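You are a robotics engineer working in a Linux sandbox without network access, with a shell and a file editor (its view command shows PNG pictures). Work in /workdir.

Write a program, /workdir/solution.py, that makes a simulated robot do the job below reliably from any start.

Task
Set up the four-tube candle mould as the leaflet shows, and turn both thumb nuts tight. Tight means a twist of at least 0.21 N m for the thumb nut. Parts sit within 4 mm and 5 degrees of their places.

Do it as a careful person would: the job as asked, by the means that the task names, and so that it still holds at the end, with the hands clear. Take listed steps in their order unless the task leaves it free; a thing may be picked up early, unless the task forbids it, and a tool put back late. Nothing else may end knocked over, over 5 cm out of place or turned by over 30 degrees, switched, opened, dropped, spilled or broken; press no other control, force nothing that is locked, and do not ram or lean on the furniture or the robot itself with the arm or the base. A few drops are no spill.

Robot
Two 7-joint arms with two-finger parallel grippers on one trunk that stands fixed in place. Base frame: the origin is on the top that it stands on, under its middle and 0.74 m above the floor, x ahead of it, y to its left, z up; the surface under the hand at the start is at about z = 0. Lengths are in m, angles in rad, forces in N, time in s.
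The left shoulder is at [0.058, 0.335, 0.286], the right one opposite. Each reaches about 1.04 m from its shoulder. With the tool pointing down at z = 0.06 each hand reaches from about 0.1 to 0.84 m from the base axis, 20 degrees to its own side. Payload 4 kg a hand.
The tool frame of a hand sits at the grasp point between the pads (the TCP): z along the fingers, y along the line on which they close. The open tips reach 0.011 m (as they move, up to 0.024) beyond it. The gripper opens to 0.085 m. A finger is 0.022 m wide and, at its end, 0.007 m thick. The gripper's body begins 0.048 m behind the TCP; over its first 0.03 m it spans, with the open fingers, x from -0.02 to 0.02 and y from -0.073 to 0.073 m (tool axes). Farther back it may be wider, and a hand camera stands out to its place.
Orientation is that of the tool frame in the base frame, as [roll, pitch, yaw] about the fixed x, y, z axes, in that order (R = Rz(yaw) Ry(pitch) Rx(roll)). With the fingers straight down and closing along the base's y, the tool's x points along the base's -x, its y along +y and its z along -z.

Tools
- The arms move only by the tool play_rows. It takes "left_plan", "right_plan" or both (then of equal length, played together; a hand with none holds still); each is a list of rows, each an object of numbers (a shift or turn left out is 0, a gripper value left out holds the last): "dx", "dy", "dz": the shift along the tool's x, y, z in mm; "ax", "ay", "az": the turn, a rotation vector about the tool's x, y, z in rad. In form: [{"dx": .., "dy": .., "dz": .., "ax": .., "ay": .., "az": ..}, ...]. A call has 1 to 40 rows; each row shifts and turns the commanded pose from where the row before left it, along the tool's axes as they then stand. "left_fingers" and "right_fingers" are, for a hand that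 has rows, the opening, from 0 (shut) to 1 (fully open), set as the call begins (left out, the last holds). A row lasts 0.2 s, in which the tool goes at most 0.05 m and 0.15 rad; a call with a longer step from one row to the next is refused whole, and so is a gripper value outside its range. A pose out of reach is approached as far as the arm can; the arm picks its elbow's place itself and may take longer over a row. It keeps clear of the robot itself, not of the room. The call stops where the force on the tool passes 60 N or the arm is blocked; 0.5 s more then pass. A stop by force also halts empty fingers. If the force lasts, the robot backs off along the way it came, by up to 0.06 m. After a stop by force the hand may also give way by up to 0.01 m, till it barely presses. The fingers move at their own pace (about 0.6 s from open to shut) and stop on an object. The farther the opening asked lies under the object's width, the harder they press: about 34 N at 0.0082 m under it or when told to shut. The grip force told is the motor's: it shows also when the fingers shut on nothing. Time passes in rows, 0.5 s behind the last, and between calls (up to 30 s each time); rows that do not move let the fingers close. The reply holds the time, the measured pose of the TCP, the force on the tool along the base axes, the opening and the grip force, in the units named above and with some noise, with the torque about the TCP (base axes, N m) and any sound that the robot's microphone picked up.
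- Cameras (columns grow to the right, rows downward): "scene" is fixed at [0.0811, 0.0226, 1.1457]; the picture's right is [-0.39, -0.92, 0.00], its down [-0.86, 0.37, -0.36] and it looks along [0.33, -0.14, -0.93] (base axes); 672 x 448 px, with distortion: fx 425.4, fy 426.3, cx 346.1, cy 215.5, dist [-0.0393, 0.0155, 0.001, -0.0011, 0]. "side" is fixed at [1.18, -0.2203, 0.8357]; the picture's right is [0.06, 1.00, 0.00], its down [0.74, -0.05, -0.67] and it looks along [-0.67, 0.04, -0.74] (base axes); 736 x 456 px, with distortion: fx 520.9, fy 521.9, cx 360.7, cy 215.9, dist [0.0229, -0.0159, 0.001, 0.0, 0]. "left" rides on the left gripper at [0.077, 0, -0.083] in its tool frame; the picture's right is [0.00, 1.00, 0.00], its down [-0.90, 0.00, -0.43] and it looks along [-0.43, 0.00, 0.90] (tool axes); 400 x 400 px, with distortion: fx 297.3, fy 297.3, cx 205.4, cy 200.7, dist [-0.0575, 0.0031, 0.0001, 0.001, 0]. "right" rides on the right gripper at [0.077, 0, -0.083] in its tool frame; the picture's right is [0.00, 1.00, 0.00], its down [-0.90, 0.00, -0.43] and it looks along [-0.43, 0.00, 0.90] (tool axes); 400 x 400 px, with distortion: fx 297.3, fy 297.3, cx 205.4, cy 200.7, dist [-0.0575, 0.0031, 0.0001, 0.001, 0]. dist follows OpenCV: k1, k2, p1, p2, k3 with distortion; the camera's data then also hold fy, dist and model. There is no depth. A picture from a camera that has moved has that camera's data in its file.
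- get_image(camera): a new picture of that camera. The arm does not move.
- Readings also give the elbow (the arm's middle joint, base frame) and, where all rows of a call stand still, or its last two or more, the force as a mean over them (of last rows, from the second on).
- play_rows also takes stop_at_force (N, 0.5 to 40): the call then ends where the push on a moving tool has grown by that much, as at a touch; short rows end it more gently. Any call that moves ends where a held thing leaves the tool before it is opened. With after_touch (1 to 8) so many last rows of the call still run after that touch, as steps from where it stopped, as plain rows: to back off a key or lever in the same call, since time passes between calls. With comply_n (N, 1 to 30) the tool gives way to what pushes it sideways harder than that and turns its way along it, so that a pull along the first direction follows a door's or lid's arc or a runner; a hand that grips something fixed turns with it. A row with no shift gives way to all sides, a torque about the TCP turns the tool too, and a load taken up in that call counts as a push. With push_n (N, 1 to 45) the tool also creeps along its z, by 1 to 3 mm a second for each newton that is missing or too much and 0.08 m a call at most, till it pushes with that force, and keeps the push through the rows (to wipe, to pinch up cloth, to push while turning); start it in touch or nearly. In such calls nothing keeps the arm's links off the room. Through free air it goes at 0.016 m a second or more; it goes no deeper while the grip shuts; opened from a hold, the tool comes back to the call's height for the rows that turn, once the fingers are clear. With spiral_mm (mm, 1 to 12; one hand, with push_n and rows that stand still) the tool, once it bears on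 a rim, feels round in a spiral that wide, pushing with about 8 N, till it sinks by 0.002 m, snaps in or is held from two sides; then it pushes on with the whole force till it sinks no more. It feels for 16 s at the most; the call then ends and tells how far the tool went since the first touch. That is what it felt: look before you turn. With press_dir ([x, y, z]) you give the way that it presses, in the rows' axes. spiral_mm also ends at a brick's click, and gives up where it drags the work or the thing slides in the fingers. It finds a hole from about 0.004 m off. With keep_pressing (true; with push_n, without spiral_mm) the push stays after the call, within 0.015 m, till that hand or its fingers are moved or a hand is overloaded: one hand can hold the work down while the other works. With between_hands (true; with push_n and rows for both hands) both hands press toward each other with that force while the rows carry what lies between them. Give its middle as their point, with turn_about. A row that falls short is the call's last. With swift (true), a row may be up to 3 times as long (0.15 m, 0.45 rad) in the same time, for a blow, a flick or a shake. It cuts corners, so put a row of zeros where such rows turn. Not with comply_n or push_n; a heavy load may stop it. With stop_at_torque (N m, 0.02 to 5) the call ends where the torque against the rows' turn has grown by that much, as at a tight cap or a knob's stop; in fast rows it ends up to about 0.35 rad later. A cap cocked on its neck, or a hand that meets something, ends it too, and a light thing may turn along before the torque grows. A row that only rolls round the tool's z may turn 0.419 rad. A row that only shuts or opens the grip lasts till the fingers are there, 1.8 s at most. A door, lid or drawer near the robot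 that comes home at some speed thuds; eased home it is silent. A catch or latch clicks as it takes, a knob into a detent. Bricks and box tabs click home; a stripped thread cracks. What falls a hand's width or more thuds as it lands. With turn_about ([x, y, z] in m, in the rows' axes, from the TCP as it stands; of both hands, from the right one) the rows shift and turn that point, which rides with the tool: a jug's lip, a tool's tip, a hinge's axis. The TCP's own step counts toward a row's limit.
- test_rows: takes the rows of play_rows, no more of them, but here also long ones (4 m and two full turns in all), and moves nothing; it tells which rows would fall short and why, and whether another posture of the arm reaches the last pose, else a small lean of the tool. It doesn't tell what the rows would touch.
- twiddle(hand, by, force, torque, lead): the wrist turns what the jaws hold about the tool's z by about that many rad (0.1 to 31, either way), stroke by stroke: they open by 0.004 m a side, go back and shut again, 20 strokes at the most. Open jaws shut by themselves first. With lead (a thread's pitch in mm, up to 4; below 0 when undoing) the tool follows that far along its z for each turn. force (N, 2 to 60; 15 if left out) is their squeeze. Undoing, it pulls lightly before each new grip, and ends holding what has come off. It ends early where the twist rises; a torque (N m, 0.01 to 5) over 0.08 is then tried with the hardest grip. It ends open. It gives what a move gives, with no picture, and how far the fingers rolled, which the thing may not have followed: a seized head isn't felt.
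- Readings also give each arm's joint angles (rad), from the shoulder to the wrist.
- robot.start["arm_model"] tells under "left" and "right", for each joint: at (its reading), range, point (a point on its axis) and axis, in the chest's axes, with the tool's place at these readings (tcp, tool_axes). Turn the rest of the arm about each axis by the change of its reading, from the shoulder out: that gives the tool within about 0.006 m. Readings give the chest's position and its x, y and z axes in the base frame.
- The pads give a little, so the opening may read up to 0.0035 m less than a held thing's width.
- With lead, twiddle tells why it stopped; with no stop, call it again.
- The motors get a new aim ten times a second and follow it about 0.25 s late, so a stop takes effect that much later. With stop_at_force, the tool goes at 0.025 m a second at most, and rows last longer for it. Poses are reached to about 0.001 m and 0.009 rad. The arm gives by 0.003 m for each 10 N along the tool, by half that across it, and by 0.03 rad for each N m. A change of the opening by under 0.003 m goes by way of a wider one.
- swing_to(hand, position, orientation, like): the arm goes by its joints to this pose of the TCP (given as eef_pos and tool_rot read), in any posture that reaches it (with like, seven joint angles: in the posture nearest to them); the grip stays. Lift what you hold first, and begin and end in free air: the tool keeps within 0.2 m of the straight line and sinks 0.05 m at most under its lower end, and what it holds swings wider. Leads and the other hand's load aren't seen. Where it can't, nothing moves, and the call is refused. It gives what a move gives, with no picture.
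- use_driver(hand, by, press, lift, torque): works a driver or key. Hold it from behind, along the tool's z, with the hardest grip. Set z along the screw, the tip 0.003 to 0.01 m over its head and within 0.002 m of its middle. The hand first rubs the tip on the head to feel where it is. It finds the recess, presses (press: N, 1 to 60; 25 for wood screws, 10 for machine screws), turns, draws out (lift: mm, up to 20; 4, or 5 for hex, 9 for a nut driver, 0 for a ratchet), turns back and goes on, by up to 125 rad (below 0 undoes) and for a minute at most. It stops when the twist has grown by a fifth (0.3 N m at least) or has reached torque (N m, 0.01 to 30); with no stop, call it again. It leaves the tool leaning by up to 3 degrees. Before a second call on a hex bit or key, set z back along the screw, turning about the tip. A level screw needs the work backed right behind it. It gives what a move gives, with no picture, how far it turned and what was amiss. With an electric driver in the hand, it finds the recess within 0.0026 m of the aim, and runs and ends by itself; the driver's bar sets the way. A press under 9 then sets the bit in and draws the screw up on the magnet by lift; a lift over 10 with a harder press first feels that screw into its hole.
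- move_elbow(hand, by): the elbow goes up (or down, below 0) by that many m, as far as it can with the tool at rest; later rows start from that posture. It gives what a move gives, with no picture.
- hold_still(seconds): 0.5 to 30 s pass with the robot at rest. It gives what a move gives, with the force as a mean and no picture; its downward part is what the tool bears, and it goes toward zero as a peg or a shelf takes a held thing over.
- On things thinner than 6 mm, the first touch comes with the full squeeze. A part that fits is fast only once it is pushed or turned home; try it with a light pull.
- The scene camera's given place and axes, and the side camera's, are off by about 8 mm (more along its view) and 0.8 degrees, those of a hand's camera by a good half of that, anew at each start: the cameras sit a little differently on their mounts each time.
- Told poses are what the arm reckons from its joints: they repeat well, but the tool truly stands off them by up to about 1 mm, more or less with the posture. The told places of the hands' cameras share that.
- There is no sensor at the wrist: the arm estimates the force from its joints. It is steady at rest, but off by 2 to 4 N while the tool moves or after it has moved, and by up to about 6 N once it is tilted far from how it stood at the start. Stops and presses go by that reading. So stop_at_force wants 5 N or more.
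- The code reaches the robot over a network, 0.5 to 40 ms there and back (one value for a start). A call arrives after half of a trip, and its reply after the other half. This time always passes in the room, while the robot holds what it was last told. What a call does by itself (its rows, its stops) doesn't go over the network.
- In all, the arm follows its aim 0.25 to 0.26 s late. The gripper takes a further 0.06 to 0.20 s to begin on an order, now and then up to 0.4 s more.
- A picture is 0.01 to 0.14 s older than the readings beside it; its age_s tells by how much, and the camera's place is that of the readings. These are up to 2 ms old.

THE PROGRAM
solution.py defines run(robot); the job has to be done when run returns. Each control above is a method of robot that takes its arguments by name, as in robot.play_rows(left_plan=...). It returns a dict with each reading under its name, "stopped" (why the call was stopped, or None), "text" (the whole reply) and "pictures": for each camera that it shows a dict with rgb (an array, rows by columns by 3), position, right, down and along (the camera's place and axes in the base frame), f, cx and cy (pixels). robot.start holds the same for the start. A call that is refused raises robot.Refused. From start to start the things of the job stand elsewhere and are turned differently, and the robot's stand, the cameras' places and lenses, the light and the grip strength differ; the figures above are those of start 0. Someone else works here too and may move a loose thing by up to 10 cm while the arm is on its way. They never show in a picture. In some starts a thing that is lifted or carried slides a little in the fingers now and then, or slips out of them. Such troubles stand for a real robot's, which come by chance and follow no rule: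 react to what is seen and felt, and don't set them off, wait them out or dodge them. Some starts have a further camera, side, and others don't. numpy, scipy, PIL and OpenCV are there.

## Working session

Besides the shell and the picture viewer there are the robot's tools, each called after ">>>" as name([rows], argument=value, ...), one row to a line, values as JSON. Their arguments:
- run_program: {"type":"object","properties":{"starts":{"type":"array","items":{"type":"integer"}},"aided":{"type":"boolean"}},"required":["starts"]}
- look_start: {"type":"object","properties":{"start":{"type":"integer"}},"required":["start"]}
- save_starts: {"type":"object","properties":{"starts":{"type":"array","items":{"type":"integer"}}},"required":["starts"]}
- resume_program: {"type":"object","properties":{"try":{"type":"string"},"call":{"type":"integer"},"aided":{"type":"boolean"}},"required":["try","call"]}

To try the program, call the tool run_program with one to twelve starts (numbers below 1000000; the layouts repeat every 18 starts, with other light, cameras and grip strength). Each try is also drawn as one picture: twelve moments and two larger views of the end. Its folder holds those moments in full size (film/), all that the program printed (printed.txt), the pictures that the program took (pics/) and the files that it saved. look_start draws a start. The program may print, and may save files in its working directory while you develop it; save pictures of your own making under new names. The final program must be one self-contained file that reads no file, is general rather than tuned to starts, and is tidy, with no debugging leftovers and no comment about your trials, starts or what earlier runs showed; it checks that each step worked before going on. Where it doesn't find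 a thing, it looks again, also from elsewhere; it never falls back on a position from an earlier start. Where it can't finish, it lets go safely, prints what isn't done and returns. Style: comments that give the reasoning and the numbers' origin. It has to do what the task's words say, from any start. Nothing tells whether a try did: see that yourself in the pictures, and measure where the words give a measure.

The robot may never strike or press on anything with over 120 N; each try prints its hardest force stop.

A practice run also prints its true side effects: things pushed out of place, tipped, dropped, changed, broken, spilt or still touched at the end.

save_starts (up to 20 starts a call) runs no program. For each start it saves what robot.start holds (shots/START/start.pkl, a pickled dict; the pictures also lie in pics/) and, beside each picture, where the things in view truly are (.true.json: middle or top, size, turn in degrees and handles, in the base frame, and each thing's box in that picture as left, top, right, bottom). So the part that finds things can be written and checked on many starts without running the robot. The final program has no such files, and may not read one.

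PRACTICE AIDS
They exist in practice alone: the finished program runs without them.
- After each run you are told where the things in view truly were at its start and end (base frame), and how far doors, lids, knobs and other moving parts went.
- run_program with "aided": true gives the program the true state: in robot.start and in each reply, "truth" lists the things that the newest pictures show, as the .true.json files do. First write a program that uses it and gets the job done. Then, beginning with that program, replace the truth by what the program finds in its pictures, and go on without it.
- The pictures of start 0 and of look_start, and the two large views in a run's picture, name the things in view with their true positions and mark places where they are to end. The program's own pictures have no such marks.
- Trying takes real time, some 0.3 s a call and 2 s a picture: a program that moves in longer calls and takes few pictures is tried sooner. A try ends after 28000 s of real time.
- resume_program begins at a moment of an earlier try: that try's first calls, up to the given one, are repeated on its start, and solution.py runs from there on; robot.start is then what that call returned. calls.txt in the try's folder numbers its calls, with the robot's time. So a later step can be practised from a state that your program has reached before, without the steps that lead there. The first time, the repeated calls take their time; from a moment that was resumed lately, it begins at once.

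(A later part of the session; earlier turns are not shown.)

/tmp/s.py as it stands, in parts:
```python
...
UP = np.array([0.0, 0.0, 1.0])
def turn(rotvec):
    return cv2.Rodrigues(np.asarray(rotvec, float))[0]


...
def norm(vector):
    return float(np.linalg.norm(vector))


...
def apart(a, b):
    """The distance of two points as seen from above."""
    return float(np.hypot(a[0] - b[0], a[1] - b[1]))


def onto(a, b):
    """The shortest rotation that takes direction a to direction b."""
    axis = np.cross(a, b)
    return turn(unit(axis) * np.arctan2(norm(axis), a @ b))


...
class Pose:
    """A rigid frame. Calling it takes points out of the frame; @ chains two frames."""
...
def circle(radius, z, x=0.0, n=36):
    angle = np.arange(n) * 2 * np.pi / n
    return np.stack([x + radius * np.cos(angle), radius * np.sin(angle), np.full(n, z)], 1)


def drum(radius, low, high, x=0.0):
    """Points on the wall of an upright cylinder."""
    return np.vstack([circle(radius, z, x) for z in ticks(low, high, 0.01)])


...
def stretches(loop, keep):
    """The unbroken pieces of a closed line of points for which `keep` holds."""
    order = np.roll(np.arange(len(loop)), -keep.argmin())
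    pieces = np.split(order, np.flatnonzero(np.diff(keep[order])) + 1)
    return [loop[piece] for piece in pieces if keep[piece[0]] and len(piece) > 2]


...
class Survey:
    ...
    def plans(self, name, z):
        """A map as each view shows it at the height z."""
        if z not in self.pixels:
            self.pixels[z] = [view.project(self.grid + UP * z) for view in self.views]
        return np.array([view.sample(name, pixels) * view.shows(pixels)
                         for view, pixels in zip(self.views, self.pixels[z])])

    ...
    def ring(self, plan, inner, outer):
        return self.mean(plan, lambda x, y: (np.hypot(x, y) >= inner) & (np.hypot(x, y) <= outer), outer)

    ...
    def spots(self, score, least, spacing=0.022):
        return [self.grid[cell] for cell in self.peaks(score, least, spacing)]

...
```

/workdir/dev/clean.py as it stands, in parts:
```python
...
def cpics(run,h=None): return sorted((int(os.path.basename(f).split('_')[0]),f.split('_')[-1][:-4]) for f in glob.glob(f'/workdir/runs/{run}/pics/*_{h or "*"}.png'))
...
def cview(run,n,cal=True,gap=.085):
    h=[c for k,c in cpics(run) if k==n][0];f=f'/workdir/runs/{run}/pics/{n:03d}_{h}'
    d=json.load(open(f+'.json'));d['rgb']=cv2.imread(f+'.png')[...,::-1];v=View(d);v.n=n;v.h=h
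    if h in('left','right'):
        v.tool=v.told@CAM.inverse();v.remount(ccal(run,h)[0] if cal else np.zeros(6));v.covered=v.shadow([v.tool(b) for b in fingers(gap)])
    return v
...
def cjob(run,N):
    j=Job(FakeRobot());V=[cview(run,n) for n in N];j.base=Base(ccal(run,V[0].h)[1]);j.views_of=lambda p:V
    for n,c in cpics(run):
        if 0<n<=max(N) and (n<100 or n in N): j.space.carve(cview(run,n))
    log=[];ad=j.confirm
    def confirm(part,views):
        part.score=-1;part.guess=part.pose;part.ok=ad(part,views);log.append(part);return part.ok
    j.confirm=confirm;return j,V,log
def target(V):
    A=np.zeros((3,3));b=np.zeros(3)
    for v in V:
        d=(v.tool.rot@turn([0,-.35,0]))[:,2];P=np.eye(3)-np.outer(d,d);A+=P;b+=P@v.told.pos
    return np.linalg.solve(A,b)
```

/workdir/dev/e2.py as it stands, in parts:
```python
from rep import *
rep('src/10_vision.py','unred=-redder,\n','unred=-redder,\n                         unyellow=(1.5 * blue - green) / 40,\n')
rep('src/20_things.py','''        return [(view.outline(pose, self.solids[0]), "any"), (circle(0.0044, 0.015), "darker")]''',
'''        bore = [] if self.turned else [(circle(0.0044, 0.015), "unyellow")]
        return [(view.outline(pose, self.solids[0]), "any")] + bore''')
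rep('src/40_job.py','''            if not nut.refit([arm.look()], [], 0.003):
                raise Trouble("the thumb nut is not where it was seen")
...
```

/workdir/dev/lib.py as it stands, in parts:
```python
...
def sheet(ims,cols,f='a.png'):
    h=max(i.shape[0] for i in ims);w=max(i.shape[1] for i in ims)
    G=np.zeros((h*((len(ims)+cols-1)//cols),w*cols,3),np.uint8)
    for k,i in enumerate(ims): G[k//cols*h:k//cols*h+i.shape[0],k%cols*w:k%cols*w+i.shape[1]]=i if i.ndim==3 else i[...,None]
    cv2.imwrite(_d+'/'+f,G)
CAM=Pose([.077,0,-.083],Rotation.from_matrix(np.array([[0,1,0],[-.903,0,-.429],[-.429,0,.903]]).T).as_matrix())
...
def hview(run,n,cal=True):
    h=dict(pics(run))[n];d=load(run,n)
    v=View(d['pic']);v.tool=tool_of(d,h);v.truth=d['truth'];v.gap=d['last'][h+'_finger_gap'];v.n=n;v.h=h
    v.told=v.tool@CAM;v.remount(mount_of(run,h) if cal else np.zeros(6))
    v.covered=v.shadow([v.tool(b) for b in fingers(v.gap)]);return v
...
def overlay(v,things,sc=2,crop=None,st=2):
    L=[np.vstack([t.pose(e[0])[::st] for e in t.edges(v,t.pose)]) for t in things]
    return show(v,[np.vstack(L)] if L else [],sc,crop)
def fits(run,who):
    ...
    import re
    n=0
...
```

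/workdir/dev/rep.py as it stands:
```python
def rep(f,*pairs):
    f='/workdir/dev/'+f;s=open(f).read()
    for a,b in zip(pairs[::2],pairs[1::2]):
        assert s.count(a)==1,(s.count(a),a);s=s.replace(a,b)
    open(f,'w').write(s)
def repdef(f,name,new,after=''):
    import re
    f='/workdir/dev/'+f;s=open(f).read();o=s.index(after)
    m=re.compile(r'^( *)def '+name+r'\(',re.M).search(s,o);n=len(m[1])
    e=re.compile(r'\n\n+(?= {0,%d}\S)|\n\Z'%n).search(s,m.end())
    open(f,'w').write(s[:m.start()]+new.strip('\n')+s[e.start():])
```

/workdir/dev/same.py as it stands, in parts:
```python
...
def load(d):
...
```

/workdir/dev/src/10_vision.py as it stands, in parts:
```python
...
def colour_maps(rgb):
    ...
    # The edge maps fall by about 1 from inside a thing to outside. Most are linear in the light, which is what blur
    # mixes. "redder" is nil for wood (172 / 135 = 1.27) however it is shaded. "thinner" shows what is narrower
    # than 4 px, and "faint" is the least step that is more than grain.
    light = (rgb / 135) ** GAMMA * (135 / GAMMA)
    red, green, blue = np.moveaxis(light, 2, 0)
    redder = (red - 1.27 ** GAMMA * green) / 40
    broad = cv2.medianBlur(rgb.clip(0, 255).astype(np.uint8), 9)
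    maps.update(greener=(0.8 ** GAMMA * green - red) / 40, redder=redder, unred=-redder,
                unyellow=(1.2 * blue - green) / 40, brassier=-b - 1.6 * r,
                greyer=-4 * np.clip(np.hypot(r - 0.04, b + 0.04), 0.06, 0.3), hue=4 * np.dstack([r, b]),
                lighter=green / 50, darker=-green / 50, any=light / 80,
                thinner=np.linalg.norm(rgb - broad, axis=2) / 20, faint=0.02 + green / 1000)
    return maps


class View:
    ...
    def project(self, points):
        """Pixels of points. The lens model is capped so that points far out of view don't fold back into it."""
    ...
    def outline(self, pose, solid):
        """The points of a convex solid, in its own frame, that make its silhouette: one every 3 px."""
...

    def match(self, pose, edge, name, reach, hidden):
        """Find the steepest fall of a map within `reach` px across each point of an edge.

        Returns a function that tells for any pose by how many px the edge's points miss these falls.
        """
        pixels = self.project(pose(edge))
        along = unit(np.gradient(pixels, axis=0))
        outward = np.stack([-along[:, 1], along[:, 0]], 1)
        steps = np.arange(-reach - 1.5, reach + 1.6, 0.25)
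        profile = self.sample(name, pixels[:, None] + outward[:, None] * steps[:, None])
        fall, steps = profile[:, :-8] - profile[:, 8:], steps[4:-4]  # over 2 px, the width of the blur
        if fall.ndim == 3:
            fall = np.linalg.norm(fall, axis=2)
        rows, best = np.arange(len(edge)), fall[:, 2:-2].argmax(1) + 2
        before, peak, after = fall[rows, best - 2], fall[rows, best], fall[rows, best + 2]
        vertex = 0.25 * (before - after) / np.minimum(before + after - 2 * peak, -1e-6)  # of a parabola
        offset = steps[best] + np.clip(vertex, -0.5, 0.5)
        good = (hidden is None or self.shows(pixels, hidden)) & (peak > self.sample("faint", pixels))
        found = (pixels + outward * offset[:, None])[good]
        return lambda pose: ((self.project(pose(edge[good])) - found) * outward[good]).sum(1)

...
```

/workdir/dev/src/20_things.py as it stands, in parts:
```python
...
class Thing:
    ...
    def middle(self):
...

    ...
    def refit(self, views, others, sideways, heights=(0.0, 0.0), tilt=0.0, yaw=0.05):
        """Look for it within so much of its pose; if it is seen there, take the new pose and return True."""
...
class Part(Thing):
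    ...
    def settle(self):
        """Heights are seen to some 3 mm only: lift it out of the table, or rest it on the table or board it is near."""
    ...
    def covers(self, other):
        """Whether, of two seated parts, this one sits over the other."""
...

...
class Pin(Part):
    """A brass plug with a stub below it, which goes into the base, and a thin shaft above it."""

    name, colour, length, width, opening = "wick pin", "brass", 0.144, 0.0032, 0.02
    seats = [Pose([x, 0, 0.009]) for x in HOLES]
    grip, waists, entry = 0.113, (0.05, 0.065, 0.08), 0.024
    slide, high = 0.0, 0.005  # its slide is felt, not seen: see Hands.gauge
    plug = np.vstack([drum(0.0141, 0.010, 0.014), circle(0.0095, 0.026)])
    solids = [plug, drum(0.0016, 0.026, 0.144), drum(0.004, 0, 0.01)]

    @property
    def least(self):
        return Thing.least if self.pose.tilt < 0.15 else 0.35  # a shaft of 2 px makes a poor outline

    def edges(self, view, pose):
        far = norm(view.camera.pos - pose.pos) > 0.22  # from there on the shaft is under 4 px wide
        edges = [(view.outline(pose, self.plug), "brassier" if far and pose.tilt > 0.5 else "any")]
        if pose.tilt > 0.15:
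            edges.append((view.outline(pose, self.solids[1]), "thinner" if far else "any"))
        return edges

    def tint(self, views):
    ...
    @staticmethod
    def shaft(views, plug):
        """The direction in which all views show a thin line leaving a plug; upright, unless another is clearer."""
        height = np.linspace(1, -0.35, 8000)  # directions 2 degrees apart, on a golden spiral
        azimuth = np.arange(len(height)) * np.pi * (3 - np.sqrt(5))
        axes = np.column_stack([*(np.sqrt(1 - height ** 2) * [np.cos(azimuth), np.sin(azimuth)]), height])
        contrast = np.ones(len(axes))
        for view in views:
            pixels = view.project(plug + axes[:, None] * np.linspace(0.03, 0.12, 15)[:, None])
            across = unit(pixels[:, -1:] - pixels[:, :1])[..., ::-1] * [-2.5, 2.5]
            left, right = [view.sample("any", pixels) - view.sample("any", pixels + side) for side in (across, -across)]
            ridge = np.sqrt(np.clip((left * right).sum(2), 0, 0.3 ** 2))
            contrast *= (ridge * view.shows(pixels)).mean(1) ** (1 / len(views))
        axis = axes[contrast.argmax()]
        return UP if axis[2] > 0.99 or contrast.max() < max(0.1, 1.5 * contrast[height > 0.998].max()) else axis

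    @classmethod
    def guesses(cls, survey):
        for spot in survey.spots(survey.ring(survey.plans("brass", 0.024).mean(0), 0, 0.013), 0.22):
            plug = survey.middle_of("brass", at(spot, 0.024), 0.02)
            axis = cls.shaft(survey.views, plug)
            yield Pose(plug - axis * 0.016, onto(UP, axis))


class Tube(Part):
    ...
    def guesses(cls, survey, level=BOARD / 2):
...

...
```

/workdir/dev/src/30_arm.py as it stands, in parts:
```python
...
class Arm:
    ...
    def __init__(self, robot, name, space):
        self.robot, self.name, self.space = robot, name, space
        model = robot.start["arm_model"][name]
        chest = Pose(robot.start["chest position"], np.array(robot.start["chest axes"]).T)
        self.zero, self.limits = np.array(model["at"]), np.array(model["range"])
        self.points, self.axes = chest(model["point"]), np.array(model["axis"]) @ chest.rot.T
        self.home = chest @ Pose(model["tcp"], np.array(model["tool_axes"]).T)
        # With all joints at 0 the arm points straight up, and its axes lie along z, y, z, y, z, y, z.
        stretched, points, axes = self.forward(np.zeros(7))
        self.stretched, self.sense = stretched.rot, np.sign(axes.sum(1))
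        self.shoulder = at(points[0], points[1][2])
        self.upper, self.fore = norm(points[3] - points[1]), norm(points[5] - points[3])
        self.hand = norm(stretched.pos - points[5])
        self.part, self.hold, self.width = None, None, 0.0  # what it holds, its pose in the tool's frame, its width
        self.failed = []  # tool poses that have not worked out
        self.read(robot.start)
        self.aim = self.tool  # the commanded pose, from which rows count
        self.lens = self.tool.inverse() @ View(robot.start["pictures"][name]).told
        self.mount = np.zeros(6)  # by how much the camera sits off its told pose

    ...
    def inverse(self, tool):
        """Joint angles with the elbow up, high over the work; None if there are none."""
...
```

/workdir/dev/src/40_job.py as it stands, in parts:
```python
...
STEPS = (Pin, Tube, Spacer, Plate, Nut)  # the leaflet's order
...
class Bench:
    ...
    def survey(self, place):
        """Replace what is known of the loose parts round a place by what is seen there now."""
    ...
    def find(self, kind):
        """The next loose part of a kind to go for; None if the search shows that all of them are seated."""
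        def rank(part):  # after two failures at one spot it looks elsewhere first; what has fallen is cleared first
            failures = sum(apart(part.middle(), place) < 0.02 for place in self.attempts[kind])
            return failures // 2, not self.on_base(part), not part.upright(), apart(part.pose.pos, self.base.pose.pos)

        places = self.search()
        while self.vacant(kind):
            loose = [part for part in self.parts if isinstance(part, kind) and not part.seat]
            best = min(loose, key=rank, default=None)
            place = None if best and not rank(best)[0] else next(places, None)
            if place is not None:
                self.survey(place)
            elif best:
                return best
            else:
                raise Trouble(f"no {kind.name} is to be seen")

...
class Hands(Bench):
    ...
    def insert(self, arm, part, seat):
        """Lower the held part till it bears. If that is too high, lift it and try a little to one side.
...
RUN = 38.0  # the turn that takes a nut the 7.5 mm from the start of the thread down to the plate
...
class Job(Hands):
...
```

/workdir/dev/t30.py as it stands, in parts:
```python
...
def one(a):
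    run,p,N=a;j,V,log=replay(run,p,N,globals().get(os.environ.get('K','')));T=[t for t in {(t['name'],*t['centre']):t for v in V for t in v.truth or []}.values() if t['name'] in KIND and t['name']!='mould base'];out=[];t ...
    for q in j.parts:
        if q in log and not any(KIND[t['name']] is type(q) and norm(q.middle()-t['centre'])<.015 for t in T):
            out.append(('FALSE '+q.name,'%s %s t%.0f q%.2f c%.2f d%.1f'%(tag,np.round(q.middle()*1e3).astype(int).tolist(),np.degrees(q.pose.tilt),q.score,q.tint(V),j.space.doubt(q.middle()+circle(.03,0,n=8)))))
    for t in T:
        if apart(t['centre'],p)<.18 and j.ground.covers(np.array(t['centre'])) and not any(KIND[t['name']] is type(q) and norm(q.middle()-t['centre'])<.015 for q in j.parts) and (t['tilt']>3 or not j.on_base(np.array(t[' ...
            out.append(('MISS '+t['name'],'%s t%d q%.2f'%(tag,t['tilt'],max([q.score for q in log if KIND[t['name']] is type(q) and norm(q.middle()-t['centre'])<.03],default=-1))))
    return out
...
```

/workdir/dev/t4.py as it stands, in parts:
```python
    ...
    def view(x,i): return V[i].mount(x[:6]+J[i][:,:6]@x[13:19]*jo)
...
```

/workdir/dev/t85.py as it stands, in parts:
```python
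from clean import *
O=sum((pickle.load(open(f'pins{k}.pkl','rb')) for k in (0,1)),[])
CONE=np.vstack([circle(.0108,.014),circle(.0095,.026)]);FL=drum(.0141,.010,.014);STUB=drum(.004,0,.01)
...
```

```bash
cd /workdir/dev; cp -r src src_v2; cat > /tmp/e.py <<'EOF'
import sys; sys.path.insert(0,'/workdir/dev')
from rep import *
rep('src/10_vision.py','''    def match(self, pose, edge, name, reach, hidden):''','''    def outlines(self, pose, solids):
        """The silhouette of several solids together: the pieces of each outline that lie outside all the others."""
        loops = [self.outline(pose, solid) for solid in solids]
        flats = [self.project(pose(loop)).astype(np.float32) for loop in loops]
        for loop, flat in zip(loops, flats):
            depths = [[cv2.pointPolygonTest(other, pixel, True) for pixel in flat.tolist()]
                      for other in flats if other is not flat]
            yield from stretches(loop, np.max(depths, 0) < -0.5)

    def match(self, pose, edge, name, reach, hidden):''')
rep('src/20_things.py','''    plug = np.vstack([drum(0.0141, 0.010, 0.014), circle(0.0095, 0.026)])
    solids = [plug, drum(0.0016, 0.026, 0.144), drum(0.004, 0, 0.01)]
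''','''    stub, flange = drum(0.004, 0, 0.01), drum(0.0141, 0.010, 0.014)
    cone = np.vstack([circle(0.0108, 0.014), circle(0.0095, 0.026)])
    solids = [np.vstack([flange, cone]), drum(0.0016, 0.026, 0.144), stub]
''','''        edges = [(view.outline(pose, self.plug), "brassier" if far and pose.tilt > 0.5 else "any")]
        if pose.tilt > 0.15:
            edges.append((view.outline(pose, self.solids[1]), "thinner" if far else "any"))
        return edges
''','''        shaft = [(view.outline(pose, self.solids[1]), "thinner" if far else "any")] if pose.tilt > 0.15 else []
        if pose.tilt < 0.5:  # from above, the plug shows no steps
            return [(view.outline(pose, self.solids[0]), "any")] + shaft
        steps = view.outlines(pose, (self.stub, self.flange, self.cone))
        return [(piece, "hue" if far else "any") for piece in steps] + shaft
''')
EOF
python /tmp/e.py; cat > t86.py <<'EOF'
# near views of lying pins
from clean import *
class Old(Pin):
    least=0.
    def edges(s,view,pose):
        far=norm(view.camera.pos-pose.pos)>.22
        return [(view.outline(pose,s.solids[0]),"brassier" if far else "any"),(view.outline(pose,s.solids[1]),"thinner" if far else "any")]
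class New(Pin): least=0.
class Hue(New):
    def edges(s,view,pose): E=Pin.edges(s,view,pose);return [(e,'hue') for e,_ in E[:-1]]+E[-1:]
O=sum((pickle.load(open(f'pins{k}.pkl','rb')) for k in (0,1)),[]);ims=[]
def test(v,pose,tag):
    o=[]
    for K in (Old,New,Hue):
        q=K(pose);q.refit([v],[],.005);o.append('%.2f d%.1f'%(q.score,norm(q.middle()-K(pose).middle())*1e3))
    print(tag,'dist %.2f'%norm(v.camera.pos-pose.pos),o)
    if len(ims)<8: ims.append(overlay(v,[q],1))
for run,p,N,ok,pos,rot,T in sorted(O,key=lambda o:o[0])[::-1]:
    if not ok or Pose(pos,rot).tilt<1: continue
    if run[:3]=='037':
        if N[0]!=120: continue
        q=New(Pose(pos,rot));q.refit([cview(run,n) for n in N],[],.006,(-.01,.009),.2);q.settle()
        for n in (135,137): test(cview(run,n,gap=.02),q.pose,(run,n))
        continue
    q=New(Pose(pos,rot));q.refit([hview(run,n) for n in N],[],.006,(-.01,.009),.2);q.settle()
    for f in [f for f in fits(run,('fetch',)) if N[0]<f[0]<N[0]+200 and 'pin' in f[2] and norm(f[4]-q.pose.pos)<.015 and float(f[6].split('tilt ')[1].split()[0])>60][:2]: test(hview(run,f[0]),q.pose,(run,f[0]))
EOF
export OMP_NUM_THREADS=1; python t86.py
```

```text
('037_start510', 135) dist 0.30 ['0.37 d1.1', '0.81 d0.7', '0.81 d0.7']
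('037_start510', 137) dist 0.27 ['0.42 d0.6', '0.82 d0.6', '0.82 d0.6']
('035_start1067', 74) dist 0.26 ['0.63 d1.5', '0.90 d1.4', '0.90 d1.4']
('035_start1067', 76) dist 0.13 ['0.69 d2.4', '0.72 d2.3', '0.83 d1.9']
('035_start1038', 193) dist 0.32 ['0.69 d0.8', '0.84 d0.5', '0.84 d0.5']
('035_start1038', 195) dist 0.17 ['0.75 d3.8', '0.72 d3.6', '0.78 d0.9']
('035_start1020', 99) dist 0.30 ['0.30 d0.8', '0.70 d1.2', '0.70 d1.2']
('035_start1020', 101) dist 0.19 ['0.73 d1.8', '0.73 d1.5', '0.82 d1.9']
('025_start312', 175) dist 0.25 ['0.66 d1.5', '0.84 d1.5', '0.84 d1.5']
('025_start312', 177) dist 0.11 ['0.68 d2.3', '0.70 d2.8', '0.77 d2.6']
('025_start312', 175) dist 0.25 ['0.65 d1.8', '0.86 d1.8', '0.86 d1.8']
('025_start312', 177) dist 0.12 ['0.68 d2.5', '0.70 d3.2', '0.78 d3.0']
('023_start317', 142) dist 0.28 ['0.55 d0.7', '0.87 d0.5', '0.87 d0.5']
('023_start317', 144) dist 0.13 ['0.70 d1.1', '0.71 d0.8', '0.86 d0.4']
('023_start312', 150) dist 0.26 ['0.62 d3.1', '0.78 d3.0', '0.78 d3.0']
('023_start312', 152) dist 0.12 ['0.54 d5.3', '0.65 d5.7', '0.71 d5.1']
```

View /workdir/dev/a.png

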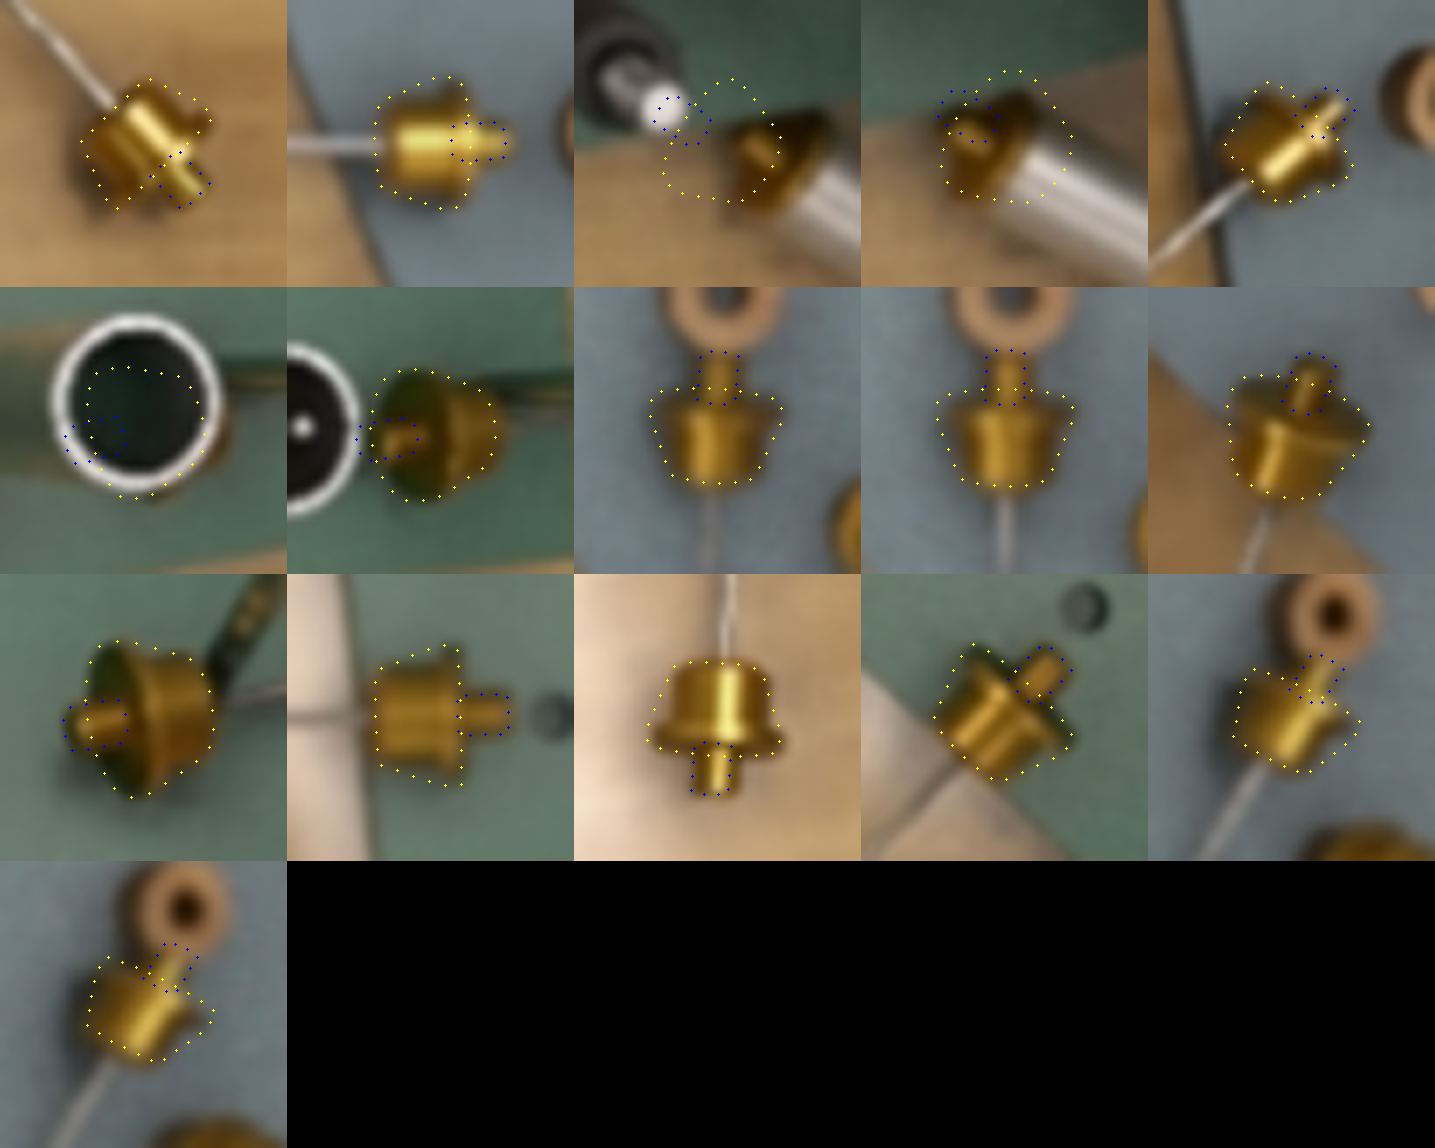

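```bash
cd /workdir/dev; cat > /tmp/e.py <<'EOF'
import sys; sys.path.insert(0,'/workdir/dev')
from rep import *
rep('src/20_things.py','''        steps = view.outlines(pose, (self.stub, self.flange, self.cone))
        return [(piece, "hue" if far else "any") for piece in steps] + shaft
''','''        return [(piece, "hue") for piece in view.outlines(pose, (self.stub, self.flange, self.cone))] + shaft
''','''    def shaft(views, plug):
        """The direction in which all views show a thin line leaving a plug; upright, unless another is clearer."""
''','''    def shaft(views, plug, least=0.1):
        """The direction in which all views show a thin line leaving a plug; upright, unless another is clearer.

        A shaft's contrast is mostly about 0.2, that of the wood's grain up to about 0.1.
        """
''','max(0.1, 1.5 * contrast','max(least, 1.5 * contrast','''    def guesses(cls, survey):
        for spot in survey.spots(survey.ring(survey.plans("brass", 0.024)''','''    def guesses(cls, survey, least=0.1):
        for spot in survey.spots(survey.ring(survey.plans("brass", 0.024)''','''            axis = cls.shaft(survey.views, plug)
            yield Pose(plug - axis * 0.016, onto(UP, axis))
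''','''            axis = cls.shaft(survey.views, plug, least)
            yield Pose(plug - axis * 0.016, onto(UP, axis))

    @classmethod
    def fallen(cls, survey, places):
        return [pose for pose in cls.guesses(survey, 0.05) if pose.tilt > 1.0]  # the grey shaft is faint on a board
''')
EOF
python /tmp/e.py; awk 'length>120' src/*.py; cat > t87.py <<'EOF'
# t87.py RUN Kind x y : replay all surveys of a clean run that cover a place
from clean import *
import lib
run=sys.argv[1];K=globals()[sys.argv[2]];P=np.array([float(sys.argv[3]),float(sys.argv[4]),.02]);lo=int(sys.argv[5]);hi=int(sys.argv[6]) if len(sys.argv)>6 else 9999
lib.STEPS=tuple(STEPS[STEPS.index(K):])
def triples(run):
    L=[]
    for n,h in cpics(run):
        if h in('left','right') and lo<=n<=hi:
            d=json.load(open(f'../runs/{run}/pics/{n:03d}_{h}.json'));v=type('V',(),{})();v.told=Pose(d['position'],np.array([d['right'],d['down'],d['along']]).T);v.tool=v.told@CAM.inverse();v.n=n;L.append(v)
    k=0
    while k+2<len(L):
        V=L[k:k+3]
        try: p=target(V)
        except Exception: k+=1;continue
        if abs(p[2]-.02)<.012 and all(.42<norm(v.told.pos-p)<.5 for v in V) and max(norm(np.cross(p-v.told.pos,(v.tool.rot@turn([0,-.35,0]))[:,2])) for v in V)<.008: yield p,[v.n for v in V];k+=3
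        else: k+=1
for p,N in triples(run):
    if apart(p,P)>.27: continue
    j,V,log=cjob(run,N);j.survey(p)
    print(N,V[0].h,p[:2],'covers',j.ground.covers(P),'kept',[(np.round(q.middle()*1e3).astype(int).tolist(),round(np.degrees(q.pose.tilt)),round(float(q.score),2)) for q in j.parts if type(q) is K and not q.seat],
      'other',[(round(np.degrees(q.pose.tilt)),round(float(q.score),2)) for q in log if type(q) is K and q not in j.parts and apart(q.middle(),P)<.07 and q.score>.25])
EOF
export OMP_NUM_THREADS=1; python t87.py 037_start510 Pin .537 -.219 100
```

```text
[113, 115, 117] right [ 0.61 -0.18] covers True kept [([579, -251, 85], 0, 0.88), ([699, -94, 85], 0, 0.81), ([536, -219, 14], 100, 0.48)] other [(100, 0.48)]
[120, 122, 124] right [ 0.44 -0.  ] covers True kept [([536, -219, 13], 99, 0.55)] other [(99, 0.55)]
[127, 129, 131] right [ 0.44 -0.  ] covers True kept [([536, -219, 14], 100, 0.59)] other [(100, 0.59)]
[144, 146, 148] right [ 0.59 -0.21] covers True kept [([579, -252, 85], 0, 0.87), ([699, -94, 81], 0, 0.81), ([536, -219, 15], 100, 0.48)] other [(100, 0.48)]
[150, 153, 155] right [ 0.44 -0.  ] covers True kept [([536, -219, 15], 101, 0.56)] other [(101, 0.56)]
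[157, 160, 162] right [ 0.44 -0.  ] covers True kept [([536, -219, 15], 101, 0.55)] other [(101, 0.55)]
[188, 191, 193] right [ 0.43 -0.01] covers True kept [([536, -218, 14], 100, 0.57)] other [(100, 0.57)]
[220, 222, 224] right [0.46 0.02] covers True kept [([536, -218, 14], 100, 0.6)] other [(100, 0.6)]
[248, 250, 254] left [ 0.71 -0.21] covers True kept [([535, -217, 16], 98, 0.5)] other [(98, 0.5)]
[269, 271, 273] left [0.44 0.  ] covers False kept [] other []
[282, 284, 286] left [ 0.42 -0.14] covers True kept [([535, -218, 15], 101, 0.67)] other [(101, 0.67)]
[296, 298, 300] left [ 0.66 -0.14] covers True kept [([535, -218, 15], 101, 0.55)] other [(101, 0.55)]
[316, 318, 320] right [ 0.66 -0.38] covers False kept [] other []
[339, 341, 343] left [ 0.71 -0.18] covers True kept [] other [(13, 0.34)]
[358, 360, 362] left [0.44 0.  ] covers False kept [] other []
[371, 373, 375] left [ 0.42 -0.14] covers True kept [([535, -218, 16], 101, 0.66)] other [(101, 0.66)]
[385, 387, 389] left [ 0.66 -0.14] covers True kept [([536, -218, 16], 101, 0.5)] other [(101, 0.5)]
[405, 407, 409] right [ 0.66 -0.38] covers False kept [] other []
```

View /workdir/runs/037_start508/film.png

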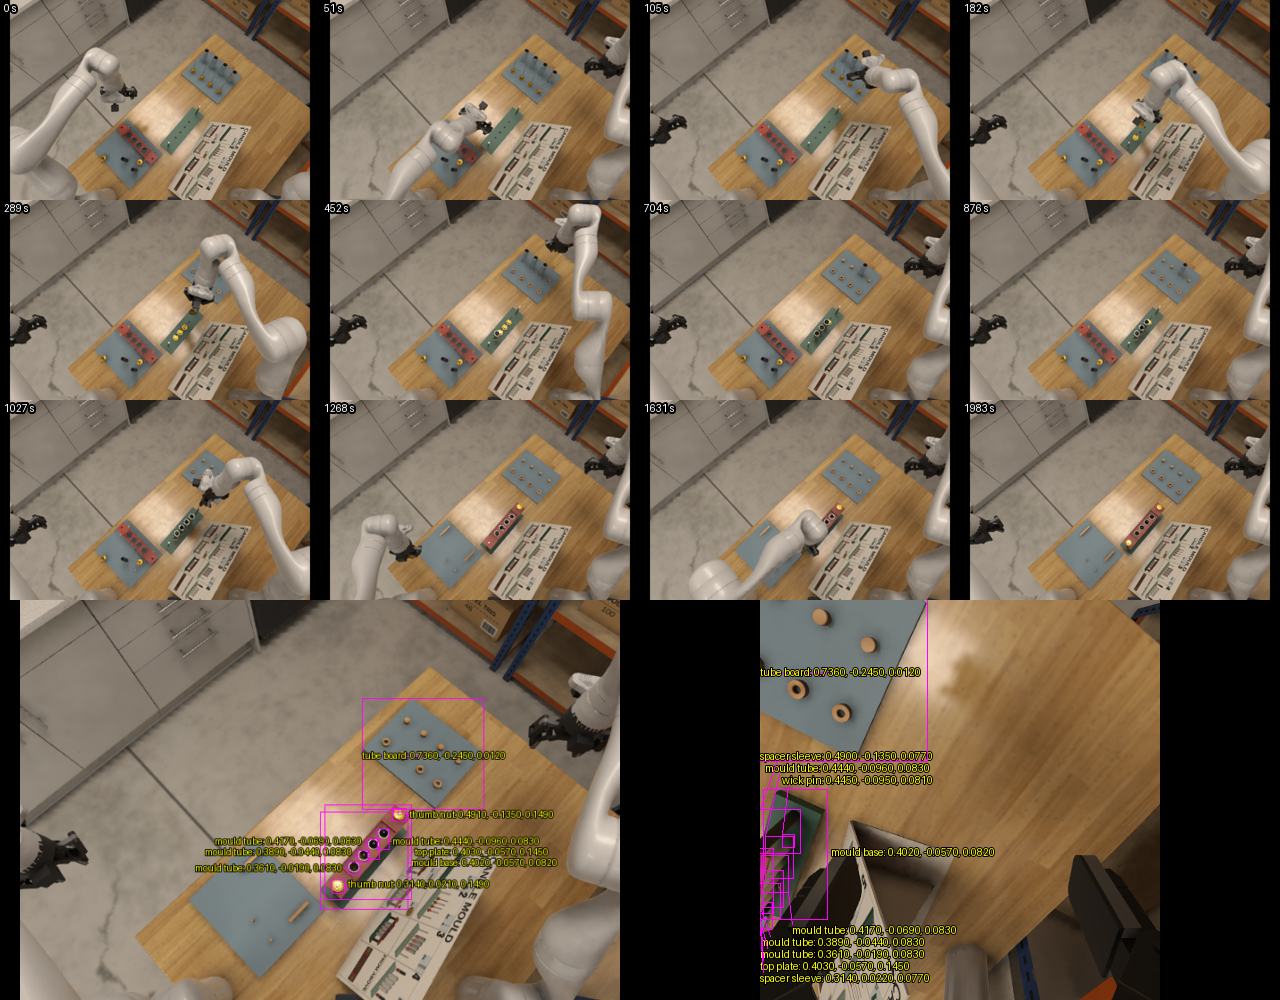

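```bash
cd /workdir/dev; export OMP_NUM_THREADS=1; python t87.py 037_start508 Tube .72 -.31 200 620
```

```text
[238, 240, 242] right [ 0.74 -0.3 ] covers True kept [([833, -201, 69], 0, 0.91), ([743, -297, 69], 0, 0.9), ([788, -249, 69], 0, 0.89)] other []
[271, 273, 275] right [ 0.74 -0.3 ] covers True kept [([833, -200, 69], 0, 0.91), ([788, -249, 69], 0, 0.91), ([742, -297, 69], 0, 0.88)] other []
[332, 334, 336] right [ 0.63 -0.14] covers True kept [([833, -200, 69], 0, 0.97), ([742, -297, 69], 0, 0.96), ([626, -132, 60], 0, 0.87)] other []
[425, 427, 429] right [ 0.7  -0.18] covers True kept [([742, -297, 69], 0, 0.92)] other []
[462, 464, 466] right [ 0.66 -0.14] covers True kept [([742, -297, 69], 0, 0.91)] other []
[494, 496, 498] right [ 0.66 -0.38] covers True kept [([742, -297, 69], 0, 0.85)] other []
[515, 517, 520] left [ 0.9  -0.14] covers True kept [] other []
[542, 544, 546] left [ 0.7  -0.18] covers True kept [([742, -296, 69], 0, 0.95)] other []
```

```bash
cd /workdir/dev; cat > /tmp/e.py <<'EOF'
import sys; sys.path.insert(0,'/workdir/dev')
from rep import *
rep('src/40_job.py','''        def rank(part):  # after two failures at one spot it looks elsewhere first; what has fallen is cleared first
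''','''        def rank(part):  # a spot with two failures has to wait; what has fallen is cleared first
''','''            place = None if best and not rank(best)[0] else next(places, None)
            if place is not None:
                self.survey(place)
''','''            # Two failures (four, if it is seen very clearly) may mean a false sighting: look for a better one first.
            place = None if best and rank(best)[0] <= (best.score > 0.8) else next(places, None)
            if place is not None:
                self.survey(place)
                if best and not any(map(best.excludes, self.parts)):  # a poor view from there does not disprove it
                    self.parts.append(best)
''')
EOF
python /tmp/e.py; awk 'length>120' src/*.py; cat > hook_first.py <<'EOF'

# practice: stop at the first trouble
class _Halt(Exception): pass
def _rec(self,part,trouble): print('first trouble',trouble);raise _Halt
Job.recover=_rec
_r0=run
def run(robot):
    with suppress(_Halt): _r0(robot)
EOF
./build hook_first.py
```

```text
(no output)
```

>>> run_program(starts=[504], aided=true)

```text
start 504: the program ran to its end; ended at 172 s after 86 calls; force stops 0; side effects: none; picture: runs/038_start504/film.png
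truly, at the start (base frame, m): mould base middle [0.501, 0.004, 0.082], turned 31.0 degrees; wick pin middle [0.762, -0.145, 0.083], turned 131.0 degrees; mould tube middle [0.827, -0.22, 0.069], turned 131.0 degrees; wick pin middle [0.712, -0.188, 0.083], turned 131.0 degrees; mould tube middle [0.777, -0.263, 0.069], turned 131.0 degrees; wick pin middle [0.662, -0.231, 0.083], turned 131.0 degrees; mould tube middle [0.727, -0.306, 0.069], turned 131.0 degrees; wick pin middle [0.612, -0.274, 0.083], turned 131.0 degrees; mould tube middle [0.677, -0.349, 0.069], turned 131.0 degrees; top plate middle [0.284, 0.18, 0.03], turned -144.0 degrees; spacer sleeve middle [0.206, 0.247, 0.068], turned 126.0 degrees; spacer sleeve middle [0.149, 0.206, 0.068], turned 126.0 degrees; thumb nut middle [0.33, 0.315, 0.017], turned 170.0 degrees; thumb nut middle [0.502, 0.174, 0.008], turned 146.0 degrees; mould leaflet middle [0.294, -0.239, 0.133], turned 143.0 degrees; tube board middle [0.726, -0.255, 0.012], turned 131.0 degrees
truly, at the end (base frame, m): mould base middle [0.501, 0.004, 0.082], turned 31.0 degrees; wick pin middle [0.762, -0.145, 0.083], turned 131.0 degrees; mould tube middle [0.827, -0.22, 0.069], turned 131.0 degrees; wick pin middle [0.712, -0.188, 0.083], turned 136.0 degrees; mould tube middle [0.777, -0.263, 0.069], turned 131.0 degrees; wick pin middle [0.453, -0.024, 0.081], turned -110.0 degrees; mould tube middle [0.727, -0.306, 0.069], turned 131.0 degrees; wick pin middle [0.612, -0.274, 0.083], turned 131.0 degrees; mould tube middle [0.677, -0.35, 0.069], turned 131.0 degrees; top plate middle [0.284, 0.18, 0.03], turned -144.0 degrees; spacer sleeve middle [0.206, 0.247, 0.068], turned 126.0 degrees; spacer sleeve middle [0.149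, 0.206, 0.068], turned 126.0 degrees; thumb nut middle [0.33, 0.315, 0.017], turned 170.0 degrees; thumb nut middle [0.502, 0.174, 0.008], turned 146.0 degrees; tube board middle [0.726, -0.255, 0.012], turned 131.0 degrees
first trouble the wick pin is not between the fingers
```

View /workdir/runs/037_start507/film.png

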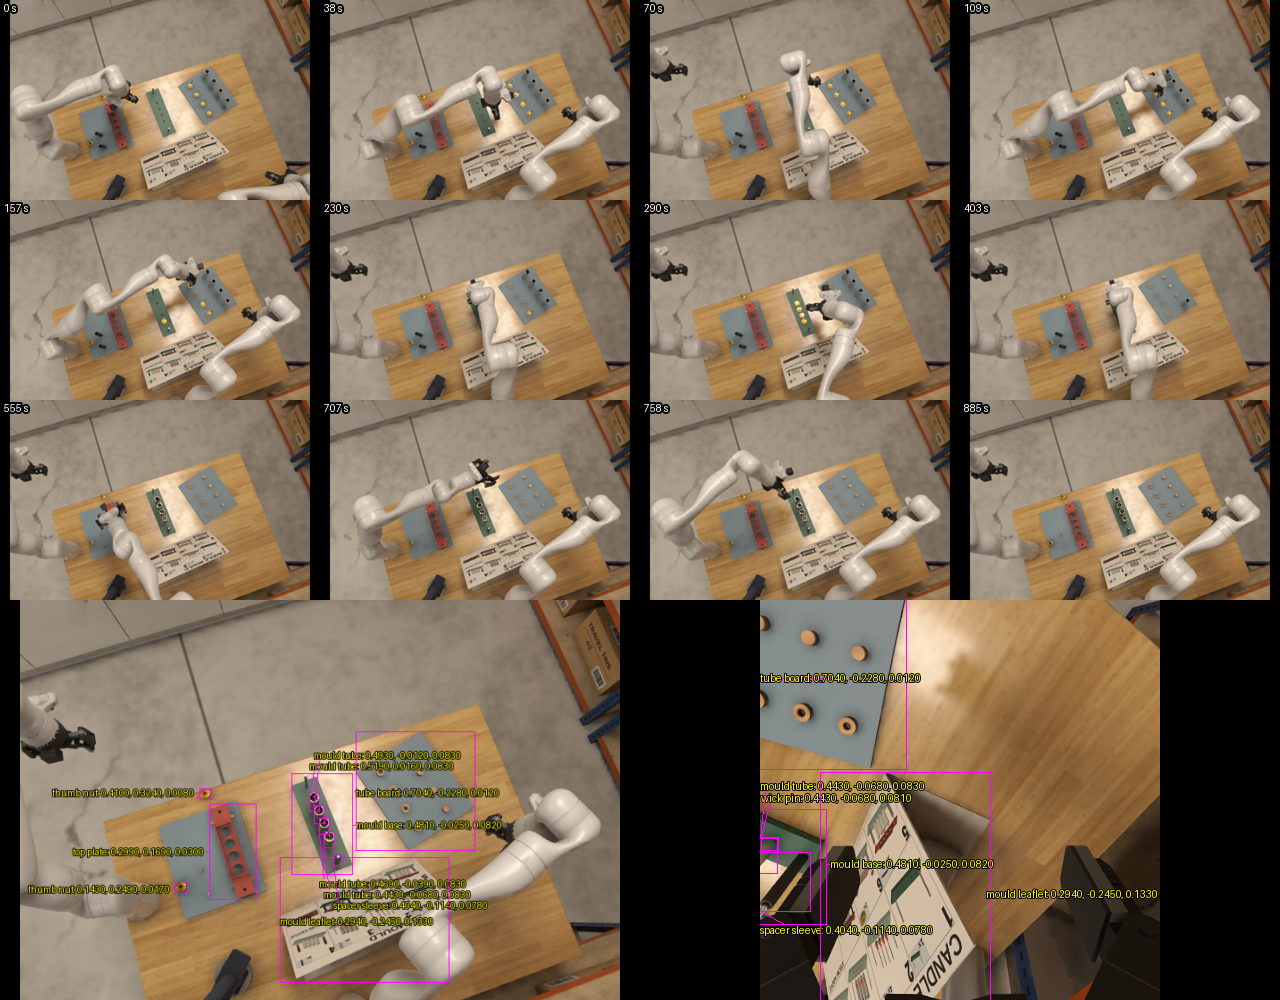

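```bash
cd /workdir/dev; cat > t88.py <<'EOF'
# t88.py RUN from to [pic]: tool poses (and a sheet) of a clean run's pictures
from clean import *
run=sys.argv[1];ims=[]
for n,h in cpics(run):
    if int(sys.argv[2])<=n<=int(sys.argv[3]) and h in('left','right'):
        f=f'../runs/{run}/pics/{n:03d}_{h}';d=json.load(open(f+'.json'));t=Pose(d['position'],np.array([d['right'],d['down'],d['along']]).T)@CAM.inverse()
        print(n,h[0],np.round(t.pos*1e3).astype(int).tolist(),end=' | ')
        im=cv2.resize(cv2.imread(f+'.png'),(250,250),interpolation=cv2.INTER_AREA);cv2.putText(im,str(n),(4,16),0,.55,(0,255,255),2);ims.append(im)
if len(sys.argv)>4: sheet(ims[:20],5)
EOF
python t88.py 037_start504 60 150; echo; echo; python t88.py 037_start507 325 385 p
```

```text
61 r [658, -236, 221] | 63 r [657, -236, 191] | 73 r [629, -69, 321] | 83 r [562, -17, 346] | 85 r [534, -117, 340] | 87 r [627, -163, 346] | 90 r [417, 41, 345] | 92 r [547, 39, 353] | 94 r [514, -86, 346] | 98 r [629, -71, 221] | 100 r [629, -71, 182] | 110 r [462, -32, 321] | 115 r [462, -33, 150] | 123 r [393, 26, 346] | 125 r [523, 24, 354] | 127 r [490, -101, 346] | 131 r [709, -188, 220] | 133 r [708, -188, 189] | 142 r [491, -14, 322] | 146 r [491, -15, 149] | 

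325 r [211, 220, 300] | 327 r [406, -111, 301] | 330 r [406, -110, 277] | 338 r [388, -7, 348] | 340 r [516, -16, 346] | 342 r [479, -140, 348] | 345 r [158, 167, 221] | 347 r [159, 167, 161] | 355 r [159, 166, 301] | 360 r [476, 100, 346] | 362 r [473, -3, 340] | 364 r [575, -25, 346] | 366 r [399, 16, 346] | 368 r [528, 11, 353] | 370 r [493, -114, 346] | 372 r [323, 327, 346] | 375 r [333, 177, 312] | 377 r [464, 251, 346] | 382 r [103, 157, 319] | 384 r [193, 199, 350] | 
```

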